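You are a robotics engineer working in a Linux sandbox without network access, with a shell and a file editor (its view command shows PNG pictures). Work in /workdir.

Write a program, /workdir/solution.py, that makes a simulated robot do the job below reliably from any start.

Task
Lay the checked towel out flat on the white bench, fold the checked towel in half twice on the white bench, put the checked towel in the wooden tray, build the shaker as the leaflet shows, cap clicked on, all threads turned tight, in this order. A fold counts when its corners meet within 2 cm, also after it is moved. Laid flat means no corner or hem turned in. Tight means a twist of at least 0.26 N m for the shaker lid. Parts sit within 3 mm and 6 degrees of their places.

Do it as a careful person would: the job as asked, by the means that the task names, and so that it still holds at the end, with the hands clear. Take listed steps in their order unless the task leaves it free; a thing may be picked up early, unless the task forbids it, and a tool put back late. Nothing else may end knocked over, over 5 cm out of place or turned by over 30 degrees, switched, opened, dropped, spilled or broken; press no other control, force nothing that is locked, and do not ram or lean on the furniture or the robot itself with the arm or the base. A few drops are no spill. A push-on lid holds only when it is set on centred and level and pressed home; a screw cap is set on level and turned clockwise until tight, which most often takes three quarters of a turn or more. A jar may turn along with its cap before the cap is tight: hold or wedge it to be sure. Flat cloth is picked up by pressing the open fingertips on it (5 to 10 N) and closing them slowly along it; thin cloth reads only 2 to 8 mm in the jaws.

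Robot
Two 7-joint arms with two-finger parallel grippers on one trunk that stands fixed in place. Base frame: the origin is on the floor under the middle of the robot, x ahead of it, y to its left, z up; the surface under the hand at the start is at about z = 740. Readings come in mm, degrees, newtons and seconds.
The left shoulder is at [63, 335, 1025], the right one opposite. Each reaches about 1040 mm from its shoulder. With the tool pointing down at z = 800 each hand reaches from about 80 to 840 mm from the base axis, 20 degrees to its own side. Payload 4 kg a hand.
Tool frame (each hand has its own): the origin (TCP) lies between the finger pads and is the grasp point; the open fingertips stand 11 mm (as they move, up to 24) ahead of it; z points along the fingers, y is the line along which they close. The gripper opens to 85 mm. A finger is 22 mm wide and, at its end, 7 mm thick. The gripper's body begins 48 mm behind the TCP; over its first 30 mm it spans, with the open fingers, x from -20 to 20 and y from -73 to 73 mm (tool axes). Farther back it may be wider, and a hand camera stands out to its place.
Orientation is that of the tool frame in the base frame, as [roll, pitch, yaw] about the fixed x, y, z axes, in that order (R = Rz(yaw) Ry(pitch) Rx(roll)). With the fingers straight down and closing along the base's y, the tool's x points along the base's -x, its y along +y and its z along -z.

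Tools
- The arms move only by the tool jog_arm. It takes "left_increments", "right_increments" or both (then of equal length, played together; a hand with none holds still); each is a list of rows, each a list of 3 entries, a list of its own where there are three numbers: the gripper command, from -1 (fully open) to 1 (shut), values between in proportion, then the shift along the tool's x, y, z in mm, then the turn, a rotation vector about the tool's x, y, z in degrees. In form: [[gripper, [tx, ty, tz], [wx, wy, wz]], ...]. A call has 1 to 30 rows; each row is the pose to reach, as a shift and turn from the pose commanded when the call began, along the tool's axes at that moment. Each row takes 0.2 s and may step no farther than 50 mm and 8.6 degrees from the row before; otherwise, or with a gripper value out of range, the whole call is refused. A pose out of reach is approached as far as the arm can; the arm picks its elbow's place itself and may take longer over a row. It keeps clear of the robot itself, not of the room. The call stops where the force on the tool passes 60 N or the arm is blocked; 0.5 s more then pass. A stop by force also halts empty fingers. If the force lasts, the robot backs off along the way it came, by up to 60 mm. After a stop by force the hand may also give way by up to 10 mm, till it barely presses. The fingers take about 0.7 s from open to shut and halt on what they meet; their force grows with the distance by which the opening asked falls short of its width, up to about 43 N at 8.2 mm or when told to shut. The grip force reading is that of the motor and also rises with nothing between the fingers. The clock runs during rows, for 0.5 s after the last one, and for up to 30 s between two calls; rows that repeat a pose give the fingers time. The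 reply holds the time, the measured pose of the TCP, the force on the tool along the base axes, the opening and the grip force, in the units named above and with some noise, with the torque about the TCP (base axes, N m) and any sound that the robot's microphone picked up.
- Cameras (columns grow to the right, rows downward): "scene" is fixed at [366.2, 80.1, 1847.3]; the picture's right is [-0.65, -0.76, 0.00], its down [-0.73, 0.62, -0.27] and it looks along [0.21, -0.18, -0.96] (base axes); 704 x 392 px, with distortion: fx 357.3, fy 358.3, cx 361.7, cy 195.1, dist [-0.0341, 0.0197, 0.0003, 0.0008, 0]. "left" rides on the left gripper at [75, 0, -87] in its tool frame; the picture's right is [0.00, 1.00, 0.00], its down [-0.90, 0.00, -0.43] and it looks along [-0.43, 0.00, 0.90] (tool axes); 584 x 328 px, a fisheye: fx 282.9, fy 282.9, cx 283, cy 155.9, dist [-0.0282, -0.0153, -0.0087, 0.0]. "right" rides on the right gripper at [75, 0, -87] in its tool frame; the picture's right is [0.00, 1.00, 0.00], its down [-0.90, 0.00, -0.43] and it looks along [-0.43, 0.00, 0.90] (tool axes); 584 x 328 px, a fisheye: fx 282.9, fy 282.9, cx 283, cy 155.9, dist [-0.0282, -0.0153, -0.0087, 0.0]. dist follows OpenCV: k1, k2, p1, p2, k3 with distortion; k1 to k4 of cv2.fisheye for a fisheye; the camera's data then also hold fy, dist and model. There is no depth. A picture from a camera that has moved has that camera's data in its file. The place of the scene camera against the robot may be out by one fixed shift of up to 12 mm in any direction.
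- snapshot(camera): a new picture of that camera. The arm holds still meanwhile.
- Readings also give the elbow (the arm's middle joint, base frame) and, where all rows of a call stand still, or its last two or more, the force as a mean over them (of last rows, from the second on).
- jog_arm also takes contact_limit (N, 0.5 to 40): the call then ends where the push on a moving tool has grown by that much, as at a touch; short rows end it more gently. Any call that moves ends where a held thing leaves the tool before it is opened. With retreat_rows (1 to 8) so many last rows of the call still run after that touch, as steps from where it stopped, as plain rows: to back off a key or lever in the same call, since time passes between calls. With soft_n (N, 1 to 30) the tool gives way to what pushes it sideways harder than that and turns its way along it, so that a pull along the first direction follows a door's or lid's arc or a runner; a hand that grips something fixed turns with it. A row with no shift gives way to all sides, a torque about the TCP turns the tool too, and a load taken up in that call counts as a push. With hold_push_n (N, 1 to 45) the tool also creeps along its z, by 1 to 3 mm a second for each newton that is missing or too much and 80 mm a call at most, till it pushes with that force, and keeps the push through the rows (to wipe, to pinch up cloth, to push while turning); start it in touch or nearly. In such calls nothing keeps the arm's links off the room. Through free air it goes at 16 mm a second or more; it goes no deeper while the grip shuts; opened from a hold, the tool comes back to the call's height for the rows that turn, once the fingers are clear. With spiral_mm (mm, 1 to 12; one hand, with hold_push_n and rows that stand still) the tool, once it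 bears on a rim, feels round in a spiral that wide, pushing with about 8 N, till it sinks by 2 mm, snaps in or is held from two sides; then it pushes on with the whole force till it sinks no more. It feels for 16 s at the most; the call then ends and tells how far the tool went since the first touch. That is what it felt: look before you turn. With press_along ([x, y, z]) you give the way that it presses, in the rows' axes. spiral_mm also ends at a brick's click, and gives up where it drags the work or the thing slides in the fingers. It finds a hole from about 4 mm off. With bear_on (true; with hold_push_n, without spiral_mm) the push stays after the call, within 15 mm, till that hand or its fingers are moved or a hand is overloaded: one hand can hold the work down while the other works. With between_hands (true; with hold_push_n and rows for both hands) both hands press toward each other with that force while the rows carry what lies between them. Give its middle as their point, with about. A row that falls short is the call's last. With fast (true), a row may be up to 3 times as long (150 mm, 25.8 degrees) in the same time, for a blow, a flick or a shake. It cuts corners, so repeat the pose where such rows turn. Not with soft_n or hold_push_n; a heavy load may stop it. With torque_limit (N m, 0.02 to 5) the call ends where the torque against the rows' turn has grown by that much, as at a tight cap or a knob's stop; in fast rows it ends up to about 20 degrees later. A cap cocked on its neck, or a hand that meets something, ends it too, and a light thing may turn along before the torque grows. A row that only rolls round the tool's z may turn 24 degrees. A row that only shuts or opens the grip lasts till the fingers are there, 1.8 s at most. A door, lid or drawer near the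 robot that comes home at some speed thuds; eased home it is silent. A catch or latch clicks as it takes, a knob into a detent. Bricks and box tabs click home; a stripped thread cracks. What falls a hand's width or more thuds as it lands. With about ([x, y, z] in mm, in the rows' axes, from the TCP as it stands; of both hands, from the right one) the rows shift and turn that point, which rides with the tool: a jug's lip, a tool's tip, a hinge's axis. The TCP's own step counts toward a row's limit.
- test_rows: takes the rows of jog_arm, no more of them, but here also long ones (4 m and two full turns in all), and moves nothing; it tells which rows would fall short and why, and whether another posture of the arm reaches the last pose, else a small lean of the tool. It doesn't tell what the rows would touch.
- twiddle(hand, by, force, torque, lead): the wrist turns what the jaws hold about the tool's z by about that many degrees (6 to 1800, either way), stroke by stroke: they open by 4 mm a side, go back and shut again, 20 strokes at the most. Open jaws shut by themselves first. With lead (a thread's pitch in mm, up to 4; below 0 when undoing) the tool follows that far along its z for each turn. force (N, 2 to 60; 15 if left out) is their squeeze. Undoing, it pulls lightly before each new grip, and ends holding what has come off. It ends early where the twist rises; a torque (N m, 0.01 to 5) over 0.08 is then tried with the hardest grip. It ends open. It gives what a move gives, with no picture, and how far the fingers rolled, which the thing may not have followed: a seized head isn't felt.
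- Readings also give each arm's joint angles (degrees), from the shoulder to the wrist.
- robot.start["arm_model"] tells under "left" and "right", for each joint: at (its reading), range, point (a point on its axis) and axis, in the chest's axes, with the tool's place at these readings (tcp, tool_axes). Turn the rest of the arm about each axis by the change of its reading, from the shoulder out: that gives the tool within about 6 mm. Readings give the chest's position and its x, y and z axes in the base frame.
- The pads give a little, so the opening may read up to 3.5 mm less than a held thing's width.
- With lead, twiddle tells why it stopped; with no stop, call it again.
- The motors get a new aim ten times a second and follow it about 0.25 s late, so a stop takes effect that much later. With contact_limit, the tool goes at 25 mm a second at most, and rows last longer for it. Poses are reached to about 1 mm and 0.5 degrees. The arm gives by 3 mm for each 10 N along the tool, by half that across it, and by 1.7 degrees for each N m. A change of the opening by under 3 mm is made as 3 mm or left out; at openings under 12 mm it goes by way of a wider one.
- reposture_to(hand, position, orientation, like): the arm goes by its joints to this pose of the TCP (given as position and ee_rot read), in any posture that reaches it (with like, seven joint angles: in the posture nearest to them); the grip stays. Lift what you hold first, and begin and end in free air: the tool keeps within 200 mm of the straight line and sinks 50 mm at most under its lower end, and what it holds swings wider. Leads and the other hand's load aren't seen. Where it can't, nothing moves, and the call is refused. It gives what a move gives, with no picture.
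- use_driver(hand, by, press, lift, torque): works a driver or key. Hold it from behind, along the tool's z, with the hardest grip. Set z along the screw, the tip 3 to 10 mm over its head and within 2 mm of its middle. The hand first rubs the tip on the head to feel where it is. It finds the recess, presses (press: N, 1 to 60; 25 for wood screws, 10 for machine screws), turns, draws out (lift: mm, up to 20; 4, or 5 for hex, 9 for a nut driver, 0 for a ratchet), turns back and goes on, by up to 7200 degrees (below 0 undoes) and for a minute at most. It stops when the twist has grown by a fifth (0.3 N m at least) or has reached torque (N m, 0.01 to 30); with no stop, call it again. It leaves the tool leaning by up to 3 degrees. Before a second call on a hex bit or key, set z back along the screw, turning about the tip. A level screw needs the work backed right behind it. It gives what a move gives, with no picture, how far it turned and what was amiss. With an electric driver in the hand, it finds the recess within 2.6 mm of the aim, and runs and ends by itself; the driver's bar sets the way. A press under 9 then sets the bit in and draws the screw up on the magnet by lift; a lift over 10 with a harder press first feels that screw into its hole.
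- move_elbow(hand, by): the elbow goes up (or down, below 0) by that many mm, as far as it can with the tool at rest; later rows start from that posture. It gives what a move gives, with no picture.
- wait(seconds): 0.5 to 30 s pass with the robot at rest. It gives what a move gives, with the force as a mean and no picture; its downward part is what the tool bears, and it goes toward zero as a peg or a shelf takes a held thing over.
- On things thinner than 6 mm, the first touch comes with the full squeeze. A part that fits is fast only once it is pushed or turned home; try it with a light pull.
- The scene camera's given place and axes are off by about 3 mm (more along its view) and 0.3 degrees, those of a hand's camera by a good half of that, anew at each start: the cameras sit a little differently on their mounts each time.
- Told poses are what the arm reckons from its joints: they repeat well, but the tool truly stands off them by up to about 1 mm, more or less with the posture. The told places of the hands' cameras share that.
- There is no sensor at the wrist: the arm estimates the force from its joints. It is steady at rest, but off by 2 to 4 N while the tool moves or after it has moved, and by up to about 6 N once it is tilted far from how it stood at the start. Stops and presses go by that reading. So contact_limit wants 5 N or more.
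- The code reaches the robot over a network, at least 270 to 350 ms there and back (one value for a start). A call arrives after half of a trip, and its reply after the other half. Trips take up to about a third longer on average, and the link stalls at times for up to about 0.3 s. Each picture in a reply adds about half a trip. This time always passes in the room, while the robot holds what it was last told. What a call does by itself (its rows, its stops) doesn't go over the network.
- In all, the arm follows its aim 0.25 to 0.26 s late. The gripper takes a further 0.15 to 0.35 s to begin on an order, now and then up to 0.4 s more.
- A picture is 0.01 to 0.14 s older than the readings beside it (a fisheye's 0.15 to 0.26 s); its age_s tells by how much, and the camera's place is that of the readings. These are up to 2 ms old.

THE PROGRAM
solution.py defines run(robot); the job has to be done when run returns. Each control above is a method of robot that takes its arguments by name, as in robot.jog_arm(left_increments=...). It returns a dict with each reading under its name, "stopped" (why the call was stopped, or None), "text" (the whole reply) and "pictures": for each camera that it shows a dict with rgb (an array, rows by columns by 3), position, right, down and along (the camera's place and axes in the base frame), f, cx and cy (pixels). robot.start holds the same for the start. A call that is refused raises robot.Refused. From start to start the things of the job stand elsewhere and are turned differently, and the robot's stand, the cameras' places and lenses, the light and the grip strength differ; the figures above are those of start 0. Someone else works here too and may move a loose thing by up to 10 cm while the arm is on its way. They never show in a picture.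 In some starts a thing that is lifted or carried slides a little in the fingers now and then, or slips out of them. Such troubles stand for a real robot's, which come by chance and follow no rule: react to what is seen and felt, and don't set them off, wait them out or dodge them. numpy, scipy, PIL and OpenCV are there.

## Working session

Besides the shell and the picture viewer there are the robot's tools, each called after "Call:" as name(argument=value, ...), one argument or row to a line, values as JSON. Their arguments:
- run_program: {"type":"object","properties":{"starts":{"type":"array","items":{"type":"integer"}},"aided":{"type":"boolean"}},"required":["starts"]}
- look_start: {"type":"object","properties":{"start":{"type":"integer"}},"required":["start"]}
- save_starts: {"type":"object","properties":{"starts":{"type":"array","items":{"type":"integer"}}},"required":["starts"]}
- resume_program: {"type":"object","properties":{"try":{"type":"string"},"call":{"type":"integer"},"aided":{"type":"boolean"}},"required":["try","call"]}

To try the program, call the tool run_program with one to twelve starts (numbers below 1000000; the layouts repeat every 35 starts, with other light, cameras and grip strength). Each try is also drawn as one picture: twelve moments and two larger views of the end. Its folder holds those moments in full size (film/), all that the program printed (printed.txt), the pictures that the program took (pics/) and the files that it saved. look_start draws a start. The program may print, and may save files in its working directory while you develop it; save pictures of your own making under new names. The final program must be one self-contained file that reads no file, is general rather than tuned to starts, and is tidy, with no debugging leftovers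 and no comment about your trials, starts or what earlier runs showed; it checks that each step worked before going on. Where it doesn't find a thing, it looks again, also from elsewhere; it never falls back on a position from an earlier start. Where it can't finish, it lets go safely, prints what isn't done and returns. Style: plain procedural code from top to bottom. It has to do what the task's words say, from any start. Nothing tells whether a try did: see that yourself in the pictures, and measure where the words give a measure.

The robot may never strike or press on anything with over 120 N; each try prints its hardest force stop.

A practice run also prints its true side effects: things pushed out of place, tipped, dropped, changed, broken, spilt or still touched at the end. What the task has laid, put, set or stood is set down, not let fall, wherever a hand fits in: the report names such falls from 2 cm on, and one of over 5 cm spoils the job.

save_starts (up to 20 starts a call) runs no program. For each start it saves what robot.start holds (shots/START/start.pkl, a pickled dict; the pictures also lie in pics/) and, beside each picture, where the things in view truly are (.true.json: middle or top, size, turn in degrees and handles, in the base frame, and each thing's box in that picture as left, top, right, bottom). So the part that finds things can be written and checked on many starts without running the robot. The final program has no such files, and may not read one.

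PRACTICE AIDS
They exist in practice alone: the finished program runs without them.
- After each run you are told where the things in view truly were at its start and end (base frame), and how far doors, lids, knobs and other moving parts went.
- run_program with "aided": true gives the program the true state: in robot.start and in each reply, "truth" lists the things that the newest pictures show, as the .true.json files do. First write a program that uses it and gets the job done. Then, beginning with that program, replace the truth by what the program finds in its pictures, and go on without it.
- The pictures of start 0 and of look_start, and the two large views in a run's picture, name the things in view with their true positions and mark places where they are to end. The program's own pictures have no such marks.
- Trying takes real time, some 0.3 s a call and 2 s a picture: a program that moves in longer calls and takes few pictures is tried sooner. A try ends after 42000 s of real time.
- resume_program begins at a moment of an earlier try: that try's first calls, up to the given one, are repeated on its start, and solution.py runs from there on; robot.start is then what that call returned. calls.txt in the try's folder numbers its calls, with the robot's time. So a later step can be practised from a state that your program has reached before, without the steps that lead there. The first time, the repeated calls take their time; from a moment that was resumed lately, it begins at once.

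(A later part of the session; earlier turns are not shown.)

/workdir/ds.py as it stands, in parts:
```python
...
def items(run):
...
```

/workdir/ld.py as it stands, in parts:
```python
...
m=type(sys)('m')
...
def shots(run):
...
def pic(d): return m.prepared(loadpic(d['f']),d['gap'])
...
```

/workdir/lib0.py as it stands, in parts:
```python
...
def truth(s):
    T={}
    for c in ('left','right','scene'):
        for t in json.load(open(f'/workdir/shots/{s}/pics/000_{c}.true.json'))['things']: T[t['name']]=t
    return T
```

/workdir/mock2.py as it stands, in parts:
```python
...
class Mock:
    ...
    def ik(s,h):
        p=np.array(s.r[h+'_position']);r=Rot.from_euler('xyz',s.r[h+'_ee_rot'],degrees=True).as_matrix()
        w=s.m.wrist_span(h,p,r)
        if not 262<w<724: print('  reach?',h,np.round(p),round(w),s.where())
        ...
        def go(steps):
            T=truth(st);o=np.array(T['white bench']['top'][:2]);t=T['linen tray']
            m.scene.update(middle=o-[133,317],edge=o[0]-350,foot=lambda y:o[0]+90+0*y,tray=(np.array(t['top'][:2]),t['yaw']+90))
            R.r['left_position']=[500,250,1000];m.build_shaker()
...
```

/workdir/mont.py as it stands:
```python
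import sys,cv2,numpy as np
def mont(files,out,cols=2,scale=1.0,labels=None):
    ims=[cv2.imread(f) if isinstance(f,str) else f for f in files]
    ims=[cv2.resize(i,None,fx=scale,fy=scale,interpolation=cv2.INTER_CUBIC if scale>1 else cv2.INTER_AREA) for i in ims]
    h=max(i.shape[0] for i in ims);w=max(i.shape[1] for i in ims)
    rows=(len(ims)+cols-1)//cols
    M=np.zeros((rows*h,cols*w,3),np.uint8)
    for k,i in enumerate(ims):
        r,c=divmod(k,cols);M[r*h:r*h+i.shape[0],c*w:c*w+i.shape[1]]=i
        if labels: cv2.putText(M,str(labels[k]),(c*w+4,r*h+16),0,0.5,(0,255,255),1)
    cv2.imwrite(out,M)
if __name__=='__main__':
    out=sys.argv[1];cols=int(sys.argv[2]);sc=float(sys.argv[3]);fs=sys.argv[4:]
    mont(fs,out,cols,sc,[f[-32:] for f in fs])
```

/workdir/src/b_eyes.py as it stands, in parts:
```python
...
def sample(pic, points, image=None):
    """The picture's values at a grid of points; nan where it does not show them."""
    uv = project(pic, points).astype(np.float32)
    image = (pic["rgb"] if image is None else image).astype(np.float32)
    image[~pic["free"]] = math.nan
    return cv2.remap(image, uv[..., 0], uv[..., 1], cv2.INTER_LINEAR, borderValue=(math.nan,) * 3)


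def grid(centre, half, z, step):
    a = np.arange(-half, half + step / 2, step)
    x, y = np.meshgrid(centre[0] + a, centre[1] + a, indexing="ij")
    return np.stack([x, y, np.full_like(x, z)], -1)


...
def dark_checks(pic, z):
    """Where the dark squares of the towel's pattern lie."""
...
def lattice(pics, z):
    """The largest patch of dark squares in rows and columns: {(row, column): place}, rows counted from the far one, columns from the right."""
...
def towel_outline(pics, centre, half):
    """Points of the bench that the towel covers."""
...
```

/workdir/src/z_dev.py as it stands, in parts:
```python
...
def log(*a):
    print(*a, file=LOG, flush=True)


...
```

```bash
cd /workdir && grep -n "def " old_solution_029.py | head -80
```

```text
13:def log(*a):
17:def rotz(deg):
21:def rotv(v):
25:def down(yaw):
29:def note(reply, hands=("left", "right")):
40:def pos(hand):
44:def rot(hand):
48:def gap(hand):
52:def force(hand):
56:def joints(hand):
60:def grip_for(mm):
64:def forward(hand, q):
77:def posture(hand, p, r, q0=None):
86:        def res(q):
97:def by_joints(hand, q, p=None, r=None):
103:def repose(hand, p, r):
115:def tip_reach(g):
119:def rows_for(hand, path):
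124:def play(paths, **kw):
141:def line(p0, r0, p, r, g, step=45, n=None):
147:def move(hand, p=None, r=None, g=None, step=45, **kw):
152:def snap(cam):
158:def init(robot):
167:def run(robot):
176:def which(robot):
180:def tru(name,reply=None):
183:def tw(tag='',cam=None):
190:def unit(v):
192:def yaw_for(axis,near):
195:def mirror(p,a,b):
200:def project(pic, points):
215:def sample(pic, points, image=None):
223:def grid(centre, half, z, step):
229:def dark_checks(pic, z):
246:def lattice(pics, z):
280:def disc(mm, step=2.0):
285:def towel_mask(pics, centre, z, half=300):
309:def far_edge(mask, points):
328:def azimuth(hand, p):
333:def heading(deg):
337:def lean(hand, p, yaw, base=(0, 0, 0)):
349:def tip(hand):
353:def tip_pose(hand, t, yaw, base=(0, 0, 0), g=0):
358:def glide(goals, g=None):
363:def both_to(goals, g=None):
372:def pinch(spots, g0, push=7):
388:def clamp(hands):
397:def take(spots, gs, push=7):
407:def sweep(curves, n, yaws={}, bases={}):
425:def straight(to):
429:def trail(to, power=1.35):
433:def let_go(hands, g=30, up=90):
437:def unpinch(hands, out, shift=24, push=6, g1=43):
444:def look(c, tag, z=1000):
454:def unfold(o, v):
492:def fold1(o, v, T, edge):
515:def scoop(h, p, yaw, inward, g0, inset, thick, push=6, share=0.5):
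516:    def at(g, lead=0):
531:def check_at(L, i, j):
538:def rod_ends():
547:def end_check(pic, guess, u, w, side):
557:def side_pose(h, t, phi):
564:def by_finger(t, r, g, side):
568:def under_grip(h, p, inward, r, b, room, g0, out=16):
588:def carry(knots, n):
601:def press(h, p, phi, n, via=785, keep=False):
609:def slide_off(h, way, g=13):
614:def smooth(h, p, n, sweep_in, force_n, keep=False):
623:def fold2(o, v, T, edge):
651:    def pair(x, y, z, far=None):
654:    def go(to, a, b, n):
704:def stow(o, v, T, c0, e, n, edge):
716:    def bez(s, _):
730:def main(robot):
```

```bash
cd /workdir && sed -n 372,514p old_solution_029.py; grep -v -E ' AT | TR ' runs/030_start0/log.txt | sed -n 28,80p | cut -c1-200
```

```text
def pinch(spots, g0, push=7):
    AIM.update({h: s[1:] for h, s in spots.items()})
    goal = {h: tip_pose(h, np.r_[c, 748.0], yaw, base, g0) for h, (c, yaw, base) in spots.items()}
    n = max(3, max(math.ceil(np.linalg.norm(p - pos(h)) / 18) for h, (p, r) in goal.items()))
    play({h: line(pos(h), rot(h), p, r, g0, n=n) + [(p, r, g0)] * 2 for h, (p, r) in goal.items()})
    f = float(np.clip(push + np.mean([force(h)[2] for h in spots]), push - 3, push + 7))
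    paths = {}
    for h in spots:
        p, r = pos(h), rot(h)
        paths[h] = [(p, r, g0)] * (3 + push // 6) + [(p + r[:, 2] * (tip_reach(g0) - tip_reach(g)), r, g) for g in np.linspace(g0, 13, int((g0 - 13) / 5) + 1)[1:]]
    play(paths, hold_push_n=f)
    clamp(list(spots))
    log("   NIP", g0, [(h, gap(h), S["last"][h + "_finger_force"]) for h in spots])
    return all(gap(h) > 0.5 for h in spots)


def clamp(hands):
    play({h: [(pos(h), rot(h), 6), (pos(h) + 3 * UP, rot(h), 6), (pos(h) + 3 * UP, rot(h), 0), (pos(h) + 3 * UP, rot(h), 0)] for h in hands})
    for _ in range(3):
        weak = [h for h in hands if S["last"][h + "_finger_force"] < 19]
        if weak:
            log('   >> weak', [(gap(h), S["last"][h + "_finger_force"]) for h in weak])
            play({h: [(pos(h) + UP, rot(h), gap(h) + 4), (pos(h) + UP, rot(h), 0), (pos(h) + UP, rot(h), 0)] for h in weak})


def take(spots, gs, push=7):
    both_to({h: tip_pose(h, np.r_[c, 800], yaw, base) for h, (c, yaw, base) in spots.items()}, gs[0])
    for g in gs:
        if pinch(spots, g, push):
            return
        spots = {h: s for h, s in spots.items() if gap(h) <= 0.5}
        play({h: [(pos(h), rot(h), g)] * 2 for h in spots})
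    raise RuntimeError("no cloth")


def sweep(curves, n, yaws={}, bases={}):
    paths = {}
    for h, curve in curves.items():
        t0, (y0, b0) = tip(h), AIM[h]
        AIM[h] = y1, b1 = yaws.get(h, y0), bases.get(h, b0)
        turn = (y1 - y0 + 180) % 360 - 180
        fix = Rot.from_matrix(rot(h) @ tip_pose(h, t0, y0, b0)[1].T).as_rotvec(degrees=True)
        paths[h] = []
        for s in np.arange(1, n + 1) / n:
            t = curve(s, t0)
            r = rotv(fix * (1 - s)) @ tip_pose(h, t, y0 + turn * s, np.multiply(b0, 1 - s) + np.multiply(b1, s))[1]
            paths[h].append((t - 24 * r[:, 2], r, 0))
    play(paths)
    if any(gap(h) < 0.4 for h in curves):
        tw("LOST", "scene")
        raise RuntimeError("lost")


def straight(to):
    return lambda s, t0: t0 + (np.array(to) - t0) * s


def trail(to, power=1.35):
    return lambda s, t0: t0 + (np.array(to) - t0) * np.array([1 - (1 - s) ** power] * 2 + [s])


def let_go(hands, g=30, up=90):
    play({h: [(pos(h), rot(h), g)] * 3 + line(pos(h), rot(h), pos(h) + (UP - rot(h)[:, 2]) * up / 2, rot(h), g, n=5) for h in hands})


def unpinch(hands, out, shift=24, push=6, g1=43):
    play({h: [(pos(h), rot(h), 0)] * 2 for h in hands})
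    f = float(np.clip(push + np.mean([force(h)[2] for h in hands]), 4, 14))
    play({h: [(pos(h), rot(h), 0)] * 3 + [(pos(h) + out * shift * g / 45, rot(h), g) for g in [13, *range(13, g1 + 1, 6), g1]] for h in hands}, hold_push_n=f)
    let_go(hands, g1, 70)


def look(c, tag, z=1000):
    g = {h: (np.r_[c + [0, s * 125], z], rotv([-25 * s, 0, 0]) @ down(-90 * s)) for h, s in zip(H, (1, -1))}
    both_to({h: g[h] for h in (H[::-1] if tag == 'start' else H)}, 85)
    a = snap('left')
    T = tw(tag, 'right')[:, :2]
    S['pics'] = [a, S['shot']['pictures']['right']]
    return T


Z0 = (0, 0, 0)
def unfold(o, v):
    if joints("right")[1] < 0 or S["last"]["right_elbow"][1] < -450:
        note(S["robot"].move_elbow(hand="right", by=120), ["right"])
    repose('left', [430, 200, 1080], down(-120))
    c=o + [-130, -325]
    repose('right', np.r_[c-[0,125],1000], rotv([25, 0, 0]) @ down(90))
    A, B, C, D = look(c, 'start')
    lf = tru('shaker leaflet', S['shot']); d = math.radians(lf['yaw'] + 90)
    foot = min(lf['centre'][0] - 96.5 / math.cos(d) - math.tan(d) * (o[1] - 315 + y - lf['centre'][1]) for y in (-156, 156))
    edge = o[0] - 350; far = min(foot - 6, edge + 465); log('   >> foot', foot - o[0], 'far', far - o[0])
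    o = A + [333, 167]
    take({'left': (o + [-97, -186], -90, Z0), 'right': (o + [-60, -466], 90, Z0)}, (50, 58, 66))
    yl = o[1] - 186; yr = o[1] - 462
    sweep({'left': straight([o[0] - 130, yl, 1030]), 'right': straight([o[0] - 130, yr, 1065])}, 12)
    sweep({'left': straight([o[0] + 30, yl, 1010]), 'right': straight([o[0] + 30, yr, 1045])}, 7)
    sweep({'left': trail([o[0] - 225, yl, 775]), 'right': trail([o[0] - 260, yr, 800])}, 14)
    let_go(H, 45, 80)
    A, B, C, D = look(o + [-150, -325], 'l1')
    w = unit(A - B); u = -np.array([w[1], -w[0]])
    i, g = v['hem']
    take({'left': (A + u * i - w * 12, yaw_for(u, -90), Z0), 'right': (B + u * i + w * 12, yaw_for(u, 90), Z0)}, (g, g + 6, g + 12))
    tw('l2 pinched', 'right')
    d = min(288, np.linalg.norm(tip('left') - tip('right')))
    ys = (o[1] - 315 + d / 2, o[1] - 315 - d / 2)
    to = lambda how, x, z, *a: {h: how([x, y, z], *a) for h, y in zip(H, ys)}
    sweep(to(trail, edge - 25, 1185, 0.8), 22, {'left': -90, 'right': 90})
    sweep(to(straight, edge - 20, 1000), 6)
    sweep(to(trail, far - i - 12, 765, 1.0), 22)
    sweep(to(straight, far - i - 12, 748), 2)
    if v['un']:
        unpinch(H, np.array([1, 0, 0.]), v['un'])
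    else:
        play({h: [(pos(h), rot(h), 14)] * 2 + line(pos(h), rot(h), pos(h) + [22, 0, 0], rot(h), 14, n=4) + line(pos(h) + [22, 0, 0], rot(h), pos(h) + [5, 0, 70], rot(h), 30, n=4) for h in H})
    T = look(o + [-130, -315], 'flat')
    if tru('checked towel', S['shot'])['lies_open'] < 0.9: raise RuntimeError('not flat')
    return T, edge


def fold1(o, v, T, edge):
    L = lattice(S['pics'], 742); I = np.array(list(L))
    i1 = max(i for i in I[:, 0] if (I[:, 0] == i).sum() >= 4); j1 = max(j for j in I[:, 1] if (I[:, 1] == j).sum() >= 5)
    rows = [i for i in set(I[:, 0]) if (i, j1) in L and (i, j1 - 7) in L]
    im = min(rows, key=lambda i: abs(L[i, j1][0] + L[i, j1 - 7][0] - T[:, 0].sum() / 2))
    log('   >> rows', i1 - im, sorted(int(i - im) for i in rows))
    a, b = L[im, j1], L[im, j1 - 7]; w = unit(a - b); u = np.array([w[1], -w[0]])
    log('   >> mid', a, b, (T[0]+T[3])/2, (T[1]+T[2])/2)
    take({'left': (a + u * 4 - w * 13, yaw_for(u, -90), Z0), 'right': (b + u * 5 - w * v['rin'], yaw_for(u, 90), Z0)}, (44, 50, 56))
    d = np.linalg.norm(tip('left') - tip('right'))
    t = tru('linen tray', S['robot'].start)
    rim = min(c[1] for c in [np.array(t['top']) + rotz(t['yaw']) @ [110, k, 0] for k in np.linspace(-145, 145, 30)] if c[0] < edge + 230 or c[0] < t['top'][0] - 120)
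    S['rim'] = rim; cy = min(o[1] - 305, rim - 157 - 26); log('   >> cy', cy - o[1], rim - o[1])
    ys = (cy + 139, cy + 139 - d)
    to = lambda how, x, z, *a: {h: how([x, y, z], *a) for h, y in zip(H, ys)}
    sweep(to(straight, tip('left')[0], 990), 10, {'left': -90, 'right': 90})
    sweep(to(straight, edge - 40, 990), 9)
    sweep(to(straight, edge - 20, 900), 4)
    hem = edge - v['hang']
    k = v['skew']; turn = math.degrees(math.asin(k / d))
    sweep({'left': trail([hem + 204, ys[0], 752], 1.0), 'right': trail([hem + 204 + k, ys[0] - math.sqrt(d * d - k * k), 752], 1.0)}, 18, {'left': -90 + turn, 'right': 90 + turn}, {h: (0, 20, 0) for h in H})
    let_go(H, 30, 80)
    return look(np.array([max(hem + 185, 400), cy]), 'f1')
   TW survey 13 [[347, 43, 744], [586, -129, 743], [723, -298, 741], [488, -103, 742]] 0.57 762.0
    >> seen strainer [ 534. -322.] 1.9
    >> seen ball [ 446. -326.] 1.8
    >> seen ring [ 522. -408.] 2.6
    >> seen lid [ 413. -457.] 1.9
    >> seen cap [ 665. -356.] 1.9
    >> seen bottle (array([ 658.06664564, -440.67257995,  817.        ]), 0, 0)
14 t 29.3 r [621.4, -357.2, 1010.0] [-180, -20, 0] F [0.1, -0.2, 4.1] gap 85.3 0.1 q [-2, 22, 2, 89, -2, 48, 5] el [221, -342, 1414] make_room/rise 
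15 t 35.4 r [539.8, -259.0, 1000.0] [180, -25, 90] F [-0.1, -0.4, 1.3] gap 85.3 0.0 q [-8, 27, 0, 85, -26, 72, 106] el [249, -361, 1400] look_down/swing 
16 t 36.7 l [540.8, 70.7, 999.5] [180, -25, -90] F [-1.2, 1.0, -1.0] gap 85.3 0.1 q [15, 29, 0, 82, -26, 65, 86] el [259, 283, 1392] look_down/glide 
16 t 36.7 r [541.1, -258.6, 1000.1] [-180, -25, 90] F [-2.8, 0.2, 1.8] gap 85.3 0.1 q [-8, 28, -1, 84, -26, 73, 106] el [252, -362, 1398] look_down/glide 
17 snap left 85.3 survey
   TW survey 17 [[347, 43, 744], [586, -129, 743], [723, -298, 741], [488, -103, 742]] 0.57 762.0
18 snap right 85.3 survey
   TW survey 18 [[347, 43, 744], [586, -129, 743], [723, -298, 741], [488, -103, 742]] 0.57 762.0
19 t 39.8 l [574.4, 25.6, 820.1] [180, 0, -90] F [-0.1, 0.1, -0.6] gap 50.4 0.1 q [36, 51, 11, 70, -10, 60, 66] el [329, 142, 1288] pinch/glide 
19 t 39.8 r [611.7, -245.9, 819.6] [-180, 0, 90] F [0.0, -1.1, 1.6] gap 50.0 0.1 q [14, 47, 10, 80, -8, 55, 88] el [359, -261, 1313] pinch/glide 
20 t 41.6 l [575.1, 24.9, 769.8] [180, 0, -90] F [-1.6, 1.2, -0.5] gap 50.4 0.1 q [35, 55, 10, 72, -10, 54, 66] el [345, 135, 1265] shake_out/pinch 
20 t 41.6 r [612.6, -245.2, 769.1] [180, 0, 90] F [0.6, -0.6, 2.2] gap 50.4 0.1 q [13, 51, 8, 82, -9, 48, 88] el [380, -261, 1290] shake_out/pinch 
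21 t 47.6 l [577.8, 23.1, 766.3] [-179, 0, -90] F [-0.3, 0.2, 8.4] gap 13.2 3.3 q [35, 55, 10, 72, -10, 53, 66] el [346, 134, 1263] pinch/bear 
21 t 47.6 r [613.4, -244.9, 766.0] [180, 0, 90] F [0.7, -0.8, 7.5] gap 12.4 0.4 q [13, 51, 8, 82, -9, 47, 89] el [381, -263, 1288] pinch/bear 
22 t 50.7 l [575.9, 23.3, 766.5] [-180, 0, -90] F [-2.1, 0.9, 6.1] gap 2.7 42.2 q [35, 56, 10, 71, -10, 54, 66] el [347, 134, 1262] pinch/clamp 
22 t 50.7 r [612.4, -244.5, 766.1] [180, 0, 90] F [0.3, -0.2, 5.6] gap 2.3 42.4 q [13, 51, 8, 82, -9, 48, 88] el [381, -261, 1288] pinch/clamp 
23 t 53.9 l [542.4, 35.0, 1051.8] [180, 0, -90] F [-0.4, -2.1, -0.8] gap 2.7 43.3 q [36, 37, 11, 54, -7, 90, 62] el [268, 186, 1361] shake_out/sweep 
23 t 53.9 r [541.4, -240.6, 1088.4] [180, 0, 90] F [0.9, 1.8, 0.2] gap 2.3 42.8 q [16, 24, 9, 68, -4, 88, 83] el [229, -288, 1408] shake_out/sweep 
24 t 56.3 l [698.2, 36.6, 1033.5] [-170, -5, -91] F [-1.5, -2.4, -0.3] gap 2.7 42.8 q [27, 53, 10, 26, -8, 90, 68] el [363, 185, 1278] shake_out/sweep 
24 t 56.3 r [701.3, -242.2, 1067.7] [177, 0, 90] F [-1.5, 2.3, 1.5] gap 2.3 42.9 q [10, 51, 11, 23, -9, 103, 84] el [384, -280, 1288] shake_out/sweep 
25 t 60.0 l [447.7, 35.3, 797.3] [180, 0, -90] F [-0.6, -3.1, 1.6] gap 2.7 42.4 q [43, 41, 10, 97, -9, 42, 61] el [267, 144, 1340] shake_out/sweep 
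25 t 60.0 r [412.3, -241.1, 823.6] [180, 0, 90] F [1.0, 3.2, 0.6] gap 2.3 42.4 q [20, 27, 7, 120, -6, 33, 82] el [245, -270, 1398] shake_out/sweep 
26 t 63.1 l [448.2, 36.1, 877.1] [-180, 0, -90] F [-0.7, 0.5, 0.2] gap 44.7 0.1 q [44, 34, 10, 93, -7, 53, 59] el [234, 172, 1374] shake_out/let_go 
26 t 63.1 r [412.9, -241.1, 904.3] [180, 0, 90] F [1.0, -0.5, 0.9] gap 45.1 0.1 q [21, 18, 8, 114, -3, 48, 80] el [185, -289, 1425] shake_out/let_go 
27 t 65.5 l [523.6, 66.6, 999.3] [180, -24, -90] F [-1.5, 1.1, -0.1] gap 84.8 0.0 q [17, 27, 2, 85, -28, 64, 86] el [245, 278, 1399] look_down/glide 
27 t 65.5 r [523.1, -263.5, 999.2] [-180, -25, 90] F [-1.6, -0.8, 0.3] gap 85.3 0.1 q [-4, 25, 6, 89, -29, 73, 110] el [239, -348, 1405] look_down/glide 
28 snap left 84.8 l1
   TW l1 28 [[598, 56, 741], [619, -228, 741], [472, -304, 749], [434, -86, 741]] 0.51 773.0
29 snap right 85.3 l1
   TW l1 29 [[598, 56, 741], [619, -228, 741], [472, -304, 749], [434, -86, 741]] 0.51 773.0
    >> rows [5 8 8 6 3 1 0 0 0 0] [ 8  8  8  8 12 16 14 16]
30 t 69.0 l [477.0, 29.0, 821.2] [-180, 0, -91] F [-0.8, 1.1, 0.6] gap 49.6 0.0 q [42, 42, 11, 91, -10, 48, 64] el [270, 145, 1339] pinch/glide 
30 t 69.0 r [470.6, -233.6, 820.4] [180, 0, 88] F [1.2, 0.6, 3.4] gap 50.4 0.0 q [23, 33, 14, 110, -12, 38, 87] el [274, -245, 1377] pinch/glide 
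31 t 70.8 l [476.9, 31.5, 768.4] [-180, 0, -91] F [-0.6, 0.4, -0.2] gap 49.6 0.1 q [42, 47, 10, 93, -11, 42, 65] el [292, 130, 1313] pinch_row/pinch 
31 t 70.8 r [469.3, -233.2, 768.7] [-179, 0, 88] F [0.6, 0.3, 0.9] gap 50.4 0.0 q [21, 40, 11, 111, -13, 31, 88] el [313, -239, 1349] pinch_row/pinch 
32 t 74.9 l [476.9, 29.8, 766.2] [180, 0, -92] F [-2.4, 0.0, 9.9] gap 12.4 1.7 q [42, 47, 10, 92, -11, 42, 65] el [295, 130, 1311] pinch/bear 
32 t 74.9 r [469.3, -233.1, 767.5] [-180, 0, 88] F [-1.6, 0.5, 7.2] gap 14.1 7.8 q [21, 40, 11, 111, -13, 31, 88] el [313, -239, 1348] pinch/bear 
33 t 81.7 l [477.7, 30.5, 766.2] [-180, 0, -92] F [-1.0, 0.0, 3.9] gap 2.3 42.8 q [42, 47, 10, 92, -11, 41, 65] el [294, 130, 1312] pinch/clamp 
33 t 81.7 r [469.1, -233.2, 768.4] [-180, 0, 88] F [-1.0, -0.5, 1.4] gap 8.4 19.9 q [21, 39, 11, 111, -13, 31, 88] el [312, -239, 1349] pinch/clamp 
34 t 84.7 l [493.0, 30.8, 962.9] [180, 0, -91] F [-0.5, 0.1, -0.7] gap 2.3 42.9 q [42, 33, 12, 76, -7, 71, 62] el [237, 179, 1375] untuck/sweep 
34 t 84.7 r [493.6, -234.1, 963.8] [-180, 0, 88] F [0.2, -1.5, 2.3] gap 3.1 42.6 q [22, 23, 14, 94, -6, 64, 82] el [215, -272, 1412] untuck/sweep 
35 t 86.3 l [544.5, 30.9, 948.2] [180, 0, -91] F [-0.4, -0.2, -1.5] gap 2.3 43.4 q [38, 40, 12, 68, -8, 74, 65] el [277, 170, 1348] untuck/sweep 
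35 t 86.3 r [543.1, -234.0, 948.6] [180, 0, 88] F [-0.2, -0.6, 1.6] gap 3.1 42.6 q [21, 30, 15, 86, -9, 65, 85] el [258, -261, 1390] untuck/sweep 
36 t 89.6 l [402.1, 31.5, 784.7] [180, 0, -92] F [-0.5, 0.7, 0.4] gap 2.3 43.0 q [47, 40, 10, 104, -10, 37, 60] el [247, 135, 1347] untuck/sweep 
36 t 89.6 r [403.9, -234.5, 784.4] [-180, 0, 88] F [-0.2, 0.5, 3.1] gap 3.1 42.8 q [23, 33, 10, 123, -12, 26, 85] el [272, -246, 1379] untuck/sweep 
37 t 92.6 l [402.6, 31.0, 864.9] [180, 0, -92] F [-0.6, 1.1, -1.0] gap 45.1 0.0 q [48, 32, 11, 100, -7, 49, 57] el [211, 169, 1383] untuck/let_go 
```

```bash
cd /workdir && cat > ov2.py <<'E'
from ld import *
def ortho(ds,c,half=260,z=743,step=1.5,marks=(),label=''):
    pts=m.grid(c,half,z,step);ims=[];ws=[]
    for d in ds:
        p=pic(d);im=m.sample(p,pts);dist=np.linalg.norm(pts[...,:2]-p['position'][:2],axis=-1)
        ims.append(np.nan_to_num(im));ws.append(np.isfinite(im).all(-1)/(1+(dist/100)**8))
    ws=np.array(ws)+1e-12;im=(np.array(ims)*ws[...,None]).sum(0)/ws.sum(0)[...,None]
    im=np.ascontiguousarray(np.uint8(np.clip(im*220,0,255))[::-1,::-1,::-1]);n=im.shape[0]
    px=lambda q:(int(round(n-1-(q[1]-c[1]+half)/step)),int(round(n-1-(q[0]-c[0]+half)/step)))
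    d=ds[-1]
    if 'T' in d:
        for q,t in zip(d['T'],'ABCD'): cv2.circle(im,px(q),3,(0,0,255),-1);cv2.putText(im,t,px(q),0,0.45,(0,0,255),1)
    for q,col in marks: cv2.drawMarker(im,px(q),col,cv2.MARKER_CROSS,8,1)
    cv2.putText(im,label,(2,12),0,0.45,(255,0,255),1)
    return im
def sheet(ims,cols,out='/tmp/v.png'):
    h=max(i.shape[0] for i in ims);w=max(i.shape[1] for i in ims)
    ims=[np.pad(i,((0,h-i.shape[0]),(0,w-i.shape[1]),(0,0))) for i in ims]
    while len(ims)%cols: ims.append(np.zeros_like(ims[0]))
    cv2.imwrite(out,np.vstack([np.hstack(ims[i:i+cols]) for i in range(0,len(ims),cols)]))
def runs(n): return sorted(glob.glob(f'/workdir/runs/{n:03d}_start*'),key=lambda r:int(r.split('start')[-1]))
def st(r): return int(r.split('start')[-1])
def bench(r): return np.array(truth(st(r)%35)['white bench']['top'][:2])
def pairs(r,tags):
    S=shots(r);return [(a,b) for a,b in zip(S,S[1:]) if a['tag']==b['tag'] and a['tag'] in tags and a['cam']=='left' and b['cam']=='right' and b['n']==a['n']+1]
E
python3 - <<'E'
from ov2 import *
ims=[]
for r in runs(30):
    a,b=pairs(r,('l1',))[0];o=bench(r)
    cells=m.lattice([pic(a),pic(b)],742.5)
    ims.append(ortho([a,b],o-[150,317],240,marks=[(p,(0,255,0) if k[0] else (255,0,0)) for k,p in cells.items()],label=r[-7:]))
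    L=[l for l in open(r+'/log.txt') if 'pinch/clamp' in l]
    g=lambda l:np.array(json.loads(re.search(r'\[.*?\]',l)[0]))[:2]-o
    print(st(r),g(L[0]).round(),g(L[1]).round(),(b['T'][:,:2]-o).astype(int).tolist())
sheet(ims,4)
E
```

```text
0 [-104. -187.] [ -68. -454.] [[-82, -154], [-61, -438], [-208, -514], [-246, -296]]
1 [ -99. -190.] [ -63. -455.] [[-53, -154], [-68, -437], [-192, -516], [-237, -291]]
3 [-102. -188.] [ -67. -454.] [[-56, -158], [-69, -439], [-223, -514], [-226, -293]]
8 [-106. -188.] [ -68. -455.] [[-66, -165], [-79, -447], [-218, -513], [-238, -297]]
9 [-105. -188.] [ -69. -456.] [[-94, -157], [-79, -447], [-226, -516], [-240, -299]]
11 [-102. -183.] [ -66. -450.] [[-46, -171], [-66, -456], [-214, -518], [-235, -300]]
12 [-102. -187.] [ -66. -454.] [[17, -227], [-127, -457], [-192, -519], [-207, -302]]
16 [-105. -186.] [ -67. -453.] [[13, -225], [-118, -457], [-196, -512], [-211, -315]]
17 [-107. -189.] [ -70. -454.] [[-68, -164], [-92, -449], [-223, -513], [-236, -299]]
22 [ -94. -156.] [ -59. -425.] [[22, -190], [-105, -457], [-178, -485], [-197, -273]]
29 [-103. -190.] [ -67. -458.] [[-63, -163], [-73, -446], [-193, -523], [-235, -290]]
30 [-105. -188.] [ -67. -455.] [[-67, -162], [-75, -443], [-221, -509], [-230, -294]]
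```

View /tmp/v.png

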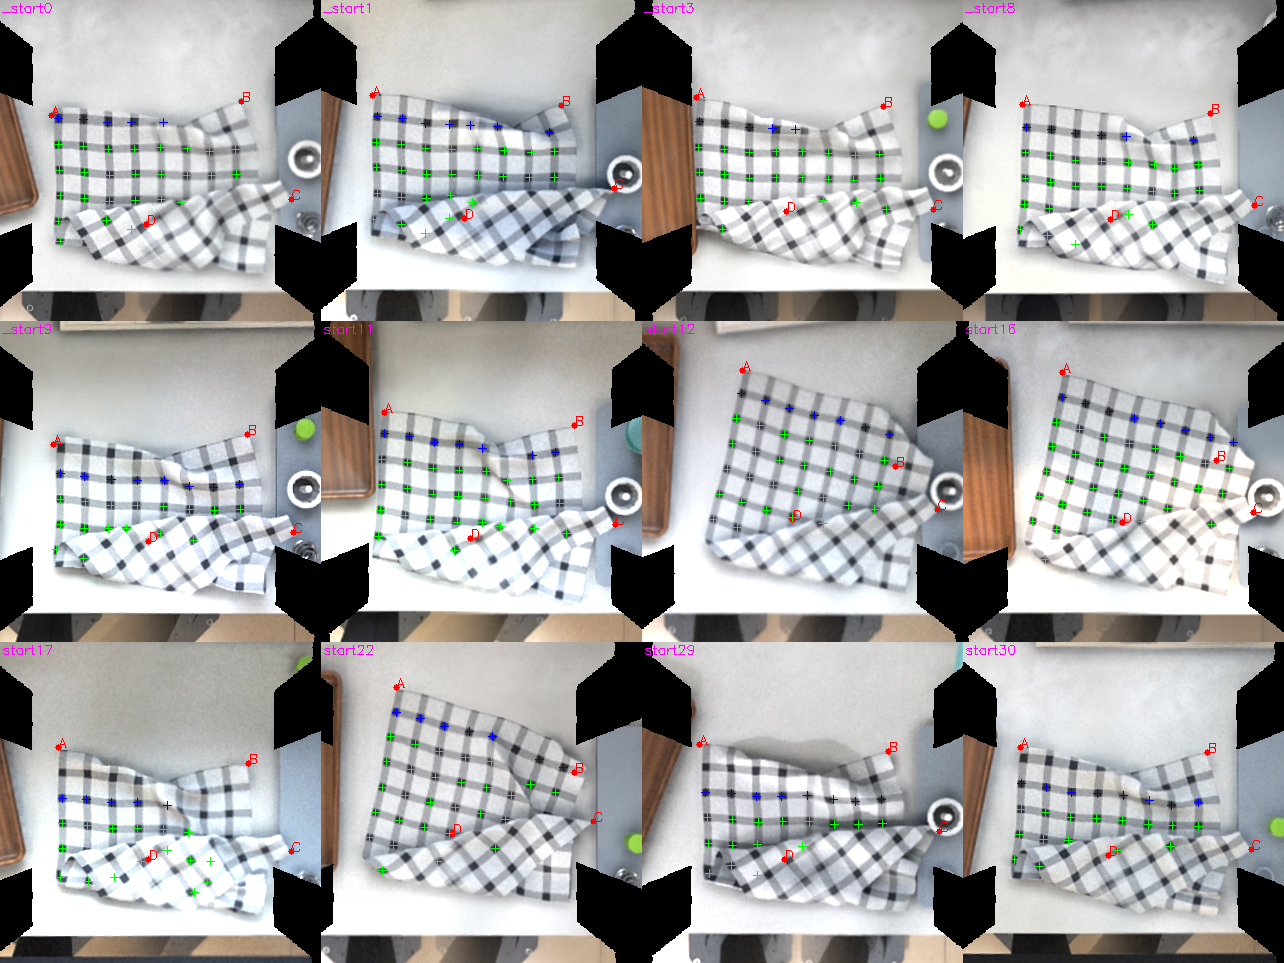

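```bash
cd /workdir && python3 - <<'E'
from ov2 import *
ims=[]
for r in runs(30):
    a,b=pairs(r,('start',))[-1];o=bench(r)
    P=[pic(a),pic(b)]
    ol=m.towel_outline(P,o-[133,317],330)
    print(st(r),(ol.mean(0)-o).round(),(ol.min(0)-o).round(),(ol.max(0)-o).round())
    if st(r) in(0,22):
        oo=b['T'][0,:2]+[333,167]
        ims.append(ortho([a,b],o-[140,330],230,step=0.72,marks=[(p,(0,255,0)) for p in m.dark_checks(P[0],743)]+[(p,(0,255,255)) for p in m.dark_checks(P[1],743)]+[(oo+[-97,-186],(255,0,255)),(oo+[-60,-466],(255,0,255))],label=r[-7:]))
sheet(ims,2)
E
```

```text
0 [-140. -304.] [-329. -477.] [  59. -145.]
1 [-138. -309.] [-327. -479.] [  63. -149.]
3 [-140. -309.] [-329. -481.] [  63. -147.]
8 [-142. -306.] [-333. -479.] [  59. -149.]
9 [-141. -307.] [-331. -483.] [  61. -149.]
11 [-139. -302.] [-327. -479.] [  61. -143.]
12 [-139. -306.] [-329. -479.] [  61. -147.]
16 [-142. -305.] [-329. -479.] [  59. -147.]
17 [-143. -305.] [-333. -479.] [  59. -149.]
22 [-134. -275.] [-325. -447.] [  69. -115.]
29 [-140. -310.] [-329. -479.] [  61. -151.]
30 [-141. -307.] [-331. -479.] [  61. -145.]
```

View /tmp/v.png

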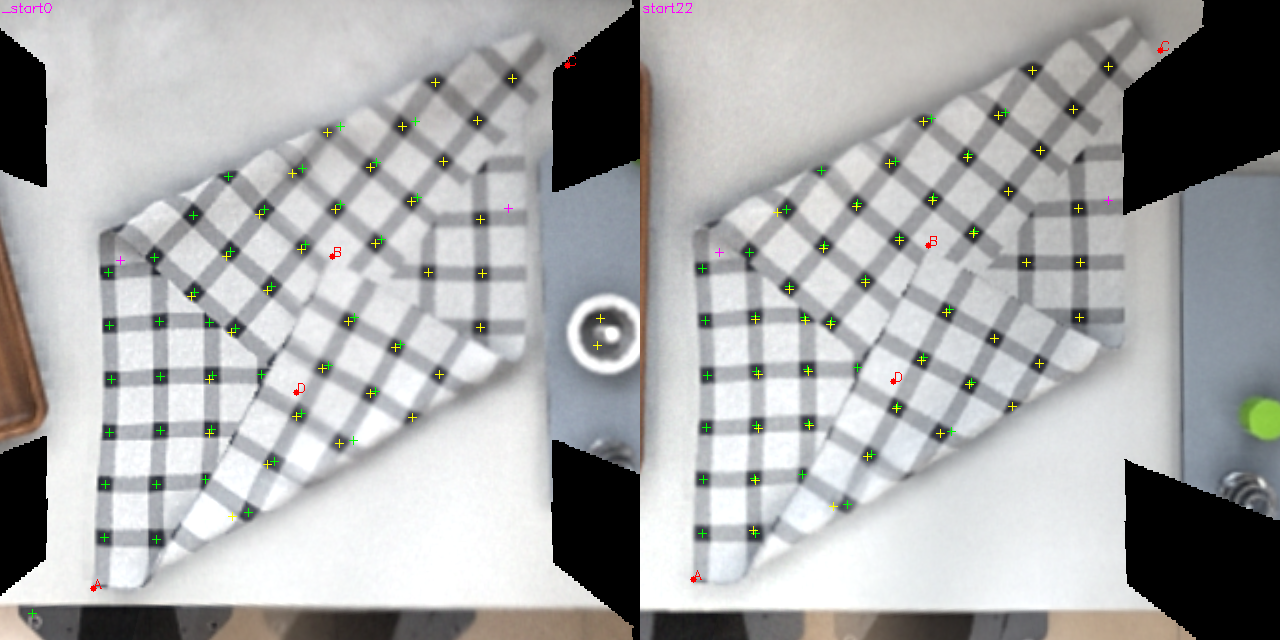

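```bash
cd /workdir && cat > lg2.sh <<'E'
#!/bin/bash
# lg2.sh run from_call to_call
awk -v a=$2 -v b=$3 '/^[0-9]+ /{n=$1} n>=a && n<=b' $1/log.txt | grep -v -E '^   (AT|TR) ' | sed -E 's/ q \[[^]]*\] el \[[^]]*\]//; s/stopped in //; s/the force on the tool changed by as much as was asked/TOUCH/' | cut -c1-${4:-170}
E
chmod +x lg2.sh; for s in 12 16; do n=$(grep -B3 -m1 TROUBLE runs/030_start$s/log.txt | head -1 | cut -d' ' -f1); echo == $s $n; ./lg2.sh runs/030_start$s $((n-13)) $((n)) | grep -v TW; done
```

```text
== 12 28
15 t 39.1 l [523.4, 69.9, 999.3] [-180, -25, -90] F [0.6, 1.0, 1.3] gap 85.1 0.1 look_down/glide 
15 t 39.1 r [524.1, -259.6, 1000.3] [-180, -25, 90] F [-0.6, 1.7, 0.2] gap 85.1 0.0 look_down/glide 
16 snap left 85.1 l1
17 snap right 85.1 l1
    >> rows [7 7 7 7 5 2 0 0 0 0] [12 36 32 32 36 36 34  8]
18 t 42.2 l [683.7, 8.5, 821.4] [180, 0, -106] F [0.7, -0.6, 0.9] gap 46.4 0.1 pinch/glide 
18 t 42.2 r [609.6, -261.5, 821.0] [180, 0, 74] F [-0.6, 0.7, 0.1] gap 46.0 0.0 pinch/glide 
19 t 44.0 l [684.6, 10.0, 768.7] [180, 0, -106] F [1.2, -1.4, 1.4] gap 46.4 0.0 pinch_row/pinch 
19 t 44.0 r [607.3, -260.9, 769.7] [-180, 0, 74] F [0.8, 0.1, -0.2] gap 46.4 0.3 pinch_row/pinch 
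20 t 47.6 l [684.6, 9.9, 764.5] [-180, 0, -106] F [-1.9, -1.0, 7.7] gap 13.3 0.7 pinch/bear 
20 t 47.6 r [609.8, -260.9, 772.3] [179, 0, 74] F [1.1, 0.4, 6.0] gap 12.5 1.1 pinch/bear 
21 t 49.8 l [684.6, 10.1, 764.1] [-180, 0, -106] F [-0.3, -1.0, 3.8] gap 0.0 31.5 pinch/clamp 
21 t 49.8 r [608.0, -260.4, 772.3] [-180, 0, 74] F [0.8, 0.5, 4.6] gap 1.1 38.7 pinch/clamp 
22 t 51.7 l [684.1, 10.3, 763.6] [-180, 0, -106] F [0.5, -1.6, 2.2] gap 52.1 0.1 pinch_row/pinch 
23 t 53.5 l [684.9, 10.0, 767.9] [-180, 0, -106] F [-0.2, -0.8, 1.9] gap 52.1 0.0 pinch_row/pinch 
24 t 58.2 l [685.6, 9.3, 764.4] [-180, 0, -106] F [0.8, 0.8, 8.1] gap 13.3 0.2 pinch/bear 
25 t 60.6 l [684.9, 9.6, 764.1] [180, 0, -106] F [1.9, -0.1, 4.4] gap 0.0 21.3 pinch/clamp 
26 t 62.6 l [685.0, 9.9, 762.2] [180, 0, -106] F [0.8, 0.5, 0.8] gap 58.5 0.0 pinch_row/pinch 
27 t 64.4 l [683.5, 9.6, 767.0] [-180, 0, -106] F [1.3, 0.3, 0.8] gap 58.5 0.1 pinch_row/pinch 
28 t 68.4 l [684.5, 9.2, 764.5] [-180, 0, -106] F [-2.3, 0.3, 7.8] gap 12.2 0.3 pinch/bear 
== 16 42
29 snap right 85.1 l1
    >> rows [8 8 8 7 5 2 1 0 0 0] [ 8 18 36 34 34 36 34 34]
30 t 81.5 l [666.4, -73.3, 820.0] [-176, -1, -105] F [-0.5, 0.0, 0.0] gap 46.1 0.0 pinch/glide 
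30 t 81.5 r [597.4, -346.0, 822.1] [-180, 0, 75] F [-0.9, 0.6, -1.2] gap 46.4 0.1 pinch/glide 
31 t 83.4 l [667.4, -74.5, 769.6] [-178, -1, -105] F [0.5, -1.1, 1.4] gap 46.1 0.0 pinch_row/pinch 
31 t 83.4 r [598.1, -345.5, 771.9] [-180, 0, 75] F [-0.2, 0.0, 5.8] gap 46.4 0.8 pinch_row/pinch 
32 t 87.6 l [667.6, -76.3, 765.8] [-178, -1, -105] F [-2.5, 0.5, 10.4] gap 12.8 0.9 pinch/bear 
32 t 87.6 r [597.5, -343.7, 774.8] [-180, 0, 75] F [-2.0, 0.9, 9.6] gap 13.6 0.7 pinch/bear 
33 t 90.5 l [667.8, -75.9, 765.3] [-178, -1, -105] F [-1.8, 1.2, 6.7] gap 0.0 24.0 pinch/clamp 
33 t 90.5 r [597.2, -344.4, 774.4] [180, 0, 75] F [-1.4, 1.4, 5.4] gap 0.0 26.5 pinch/clamp 
34 t 92.7 l [667.7, -75.7, 765.0] [-178, -1, -104] F [-0.2, 0.7, 2.4] gap 52.5 0.1 pinch_row/pinch 
34 t 92.7 r [597.5, -344.2, 774.1] [180, 0, 75] F [-0.7, 1.3, -0.5] gap 52.5 0.0 pinch_row/pinch 
35 t 94.5 l [667.2, -73.6, 764.9] [-178, -1, -105] F [0.4, 0.4, 2.9] gap 52.5 0.0 pinch_row/pinch 
35 t 94.5 r [596.9, -345.2, 770.6] [-180, 0, 75] F [-0.3, 0.6, 8.1] gap 52.8 1.4 pinch_row/pinch 
36 t 99.7 l [667.2, -75.4, 765.8] [-178, -1, -105] F [-2.4, -0.2, 12.6] gap 12.8 1.3 pinch/bear 
36 t 99.7 r [597.3, -345.1, 774.8] [-180, 0, 75] F [-3.7, 0.4, 12.6] gap 12.8 0.6 pinch/bear 
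37 t 106.5 l [667.5, -75.0, 765.3] [-178, -1, -105] F [-1.4, -0.5, 7.9] gap 0.0 17.6 pinch/clamp 
37 t 106.5 r [597.1, -345.6, 774.6] [180, 0, 75] F [-1.8, -0.1, 7.7] gap 0.0 22.9 pinch/clamp 
38 t 108.5 l [667.4, -74.1, 765.3] [-178, -1, -105] F [-0.9, -0.2, 5.5] gap 0.0 31.0 pinch/clamp 
39 t 110.8 l [668.2, -74.4, 764.9] [-178, -1, -105] F [-0.7, -0.8, 0.5] gap 58.4 0.1 pinch_row/pinch 
39 t 110.8 r [597.4, -346.3, 774.1] [180, -1, 75] F [0.1, 1.0, 0.0] gap 57.9 0.0 pinch_row/pinch 
40 t 112.6 l [666.8, -74.0, 763.5] [-178, -1, -105] F [-0.5, -0.6, 0.3] gap 58.4 0.0 pinch_row/pinch 
40 t 112.6 r [596.8, -345.2, 769.4] [-180, 0, 75] F [-1.4, 1.6, 11.0] gap 58.9 2.9 pinch_row/pinch 
41 t 116.4 l [666.9, -75.8, 765.8] [-177, -1, -105] F [-2.5, 0.3, 12.5] gap 13.1 1.2 pinch/bear 
41 t 116.4 r [596.7, -343.6, 774.6] [-180, 0, 75] F [-3.0, 2.4, 11.1] gap 11.2 2.1 pinch/bear 
42 t 119.6 l [667.3, -75.8, 765.2] [-178, -1, -105] F [-1.2, -0.8, 11.2] gap 0.0 23.0 pinch/clamp 
42 t 119.6 r [596.4, -345.2, 774.5] [180, 0, 75] F [-0.9, 0.0, 5.4] gap 0.0 26.3 pinch/clamp 
```

```bash
cd /workdir && cat > sm3.py <<'E'
import sys,re,json,numpy as np,itertools
for run in sys.argv[1:]:
    print('\n==',run[-11:],end=' ');last=None
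    for l in open(run+'/log.txt'):
        m=re.match(r'\s+TW (.*) (\d+) (\[\[.*\]\]) (\S+) (\S+)',l)
        if m:
            T=np.array(json.loads(m[3]));d=lambda i,j,n=2:','.join('%d'%v for v in(T[i]-T[j])[:n])
            if last==(m[1],int(m[2])-1): continue
            last=(m[1],int(m[2]))
            if m[1]=='flat': print('flat',m[4],*['%d'%np.linalg.norm(T[i]-T[j]) for i,j in((0,1),(3,2),(0,3),(1,2))],end='; ')
            elif m[1] in('f1',): print('f1 AD',d(0,3),'BC',d(1,2),end='')
            elif m[1] in('c shut',): print('\n  ',m[1],'AD',d(0,3,3),'z',T[0][2],'AB',d(0,1),'BC',d(1,2),end='')
            elif m[1] in('f2 pull','f2 laid','f2 open','packet','t pushed','t pinched','t laid','end'): print('\n  ',m[1],'A-C',d(0,2,3),'D-C',d(3,2,3),'B-C',d(1,2),'C',T[2][:2],'max %d'%max(np.linalg.norm(a-b) for a,b in itertools.combinations(T,2)),end='')
        elif re.search('>> (scoop|overhang|outer|corners|rod end|base|variant)',l): print(' [',re.sub(r'array|\.\d*|dtype=float64','',l.strip()[3:]),']',end='')
        elif re.search('TROUBLE|meet|Refus|Error|REFUSED',l): print('\n    !!',l.strip()[-90:],end='')
    print()
E
python3 sm3.py runs/030_start{9,11,22}
```

```text
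== /030_start9  [ variant 9 {'OVER': 0, 'LEAN': 35, 'GRIP_AT': 40} ]flat 0.92 277 316 403 429; f1 AD -32,4 BC -51,9 [ overhang 10 ]
   c shut AD -32,-22,-30 z 727 AB 10,281 BC -51,8 [ rod end moved [-4  1] ] [ scoop 2 ] [ base [ 310 -192] [ 530 -205] ] [ corners [ 284 -223] [ 532 -238] ]
   f2 pull A-C -50,91,30 D-C 123,109,0 B-C -75,-1 C [ 351 -223] max 226 [ outer [([-1,  0,  4]), ([3])] ] [ corners [ 284 -223] [ 532 -235] ]
   f2 pull A-C -51,59,12 D-C 123,108,0 B-C -75,-1 C [ 351 -223] max 226 [ outer [([-2, -1,  3]), ([0])] ] [ corners [ 284 -224] [ 532 -235] ]
   f2 laid A-C -52,32,0 D-C 121,102,0 B-C -74,-3 C [ 351 -225] max 221
   f2 open A-C -98,43,6 D-C 120,103,5 B-C -75,-2 C [ 351 -226] max 226
   packet A-C -71,29,32 D-C 105,120,1 B-C -73,-15 C [ 358 -242] max 223
   packet A-C -71,29,32 D-C 105,120,1 B-C -73,-15 C [ 358 -242] max 223
   t pushed A-C -72,36,-75 D-C 103,121,1 B-C -68,-10 C [ 325 -242] max 216 [ overhang 2 ]
   t pinched A-C -60,14,-34 D-C 106,118,2 B-C -47,-13 C [ 315 -242] max 201
   t laid A-C -184,80,-41 D-C -3,4,-46 B-C -173,34 C [576  23] max 204
   packet A-C -187,79,-41 D-C -5,3,-47 B-C -170,31 C [579  24] max 207
   packet A-C -187,79,-41 D-C -5,3,-47 B-C -170,31 C [579  24] max 207
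   packet A-C -187,79,-41 D-C -5,3,-47 B-C -170,31 C [579  24] max 207
   end A-C -187,79,-41 D-C -5,3,-47 B-C -170,31 C [579  24] max 207

== 030_start11  [ variant 11 {'OVER': 8, 'LEAN': 35, 'GRIP_AT': 78} ]flat 1.0 292 315 453 446; f1 AD -3,8 BC 39,24 [ overhang 2 ]
   c shut AD 2,6,-9 z 737 AB -78,270 BC 39,27 [ rod end moved [-72   2] ] [ scoop 0 ] [ rod end moved [-71   2] ] [ scoop 0 ] [ rod end moved [-72   2] ] [ scoop 0 ] [ rod end moved [-71   3] ] [ scoop 0 ]
    !!  the fingers did not catch the end of the fold ['dev_run', 'fold_along', 'take_left_side']
   end A-C 46,164,0 D-C 20,150,0 B-C 13,39 C [558  -6] max 170

== 030_start22  [ variant 22 {'OVER': 8, 'LEAN': 45, 'GRIP_AT': 78} ]flat 1.0 304 315 454 431; f1 AD -1,8 BC 0,5 [ overhang 2 ]
   c shut AD 3,3,3 z 771 AB 6,283 BC 1,4 [ rod end moved [-19  11] ] [ scoop 2 ] [ base [ 354 -119] [ 555 -153] ] [ corners [ 324 -147] [ 553 -186] ]
   f2 pull A-C 8,73,66 D-C 6,75,61 B-C -1,3 C [ 330 -157] max 98 [ outer [([-5, -3]), ([1, 5])] ] [ corners [ 324 -151] [ 553 -183] ]
   f2 pull A-C 9,35,45 D-C 6,38,40 B-C -1,3 C [ 330 -157] max 57 [ outer [([-1]), ([2])] ] [ corners [ 324 -152] [ 553 -180] ]
   f2 laid A-C 7,21,36 D-C 5,24,30 B-C -1,3 C [ 331 -172] max 42
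   f2 open A-C -5,11,4 D-C -4,8,4 B-C -1,3 C [ 330 -171] max 12
   packet A-C -6,11,4 D-C -4,8,3 B-C -1,3 C [ 330 -171] max 13
   packet A-C -6,11,4 D-C -4,8,3 B-C -1,3 C [ 330 -171] max 13
   t pushed A-C -7,12,2 D-C -5,8,2 B-C -1,3 C [ 312 -173] max 14 [ overhang 4 ]
   t pinched A-C -6,12,11 D-C -4,10,6 B-C 0,5 C [ 308 -172] max 17
   t laid A-C 4,-35,23 D-C 18,-22,-3 B-C -12,-7 C [459 138] max 42
   packet A-C -1,-30,10 D-C 13,-31,0 B-C -12,-7 C [458 133] max 34
```

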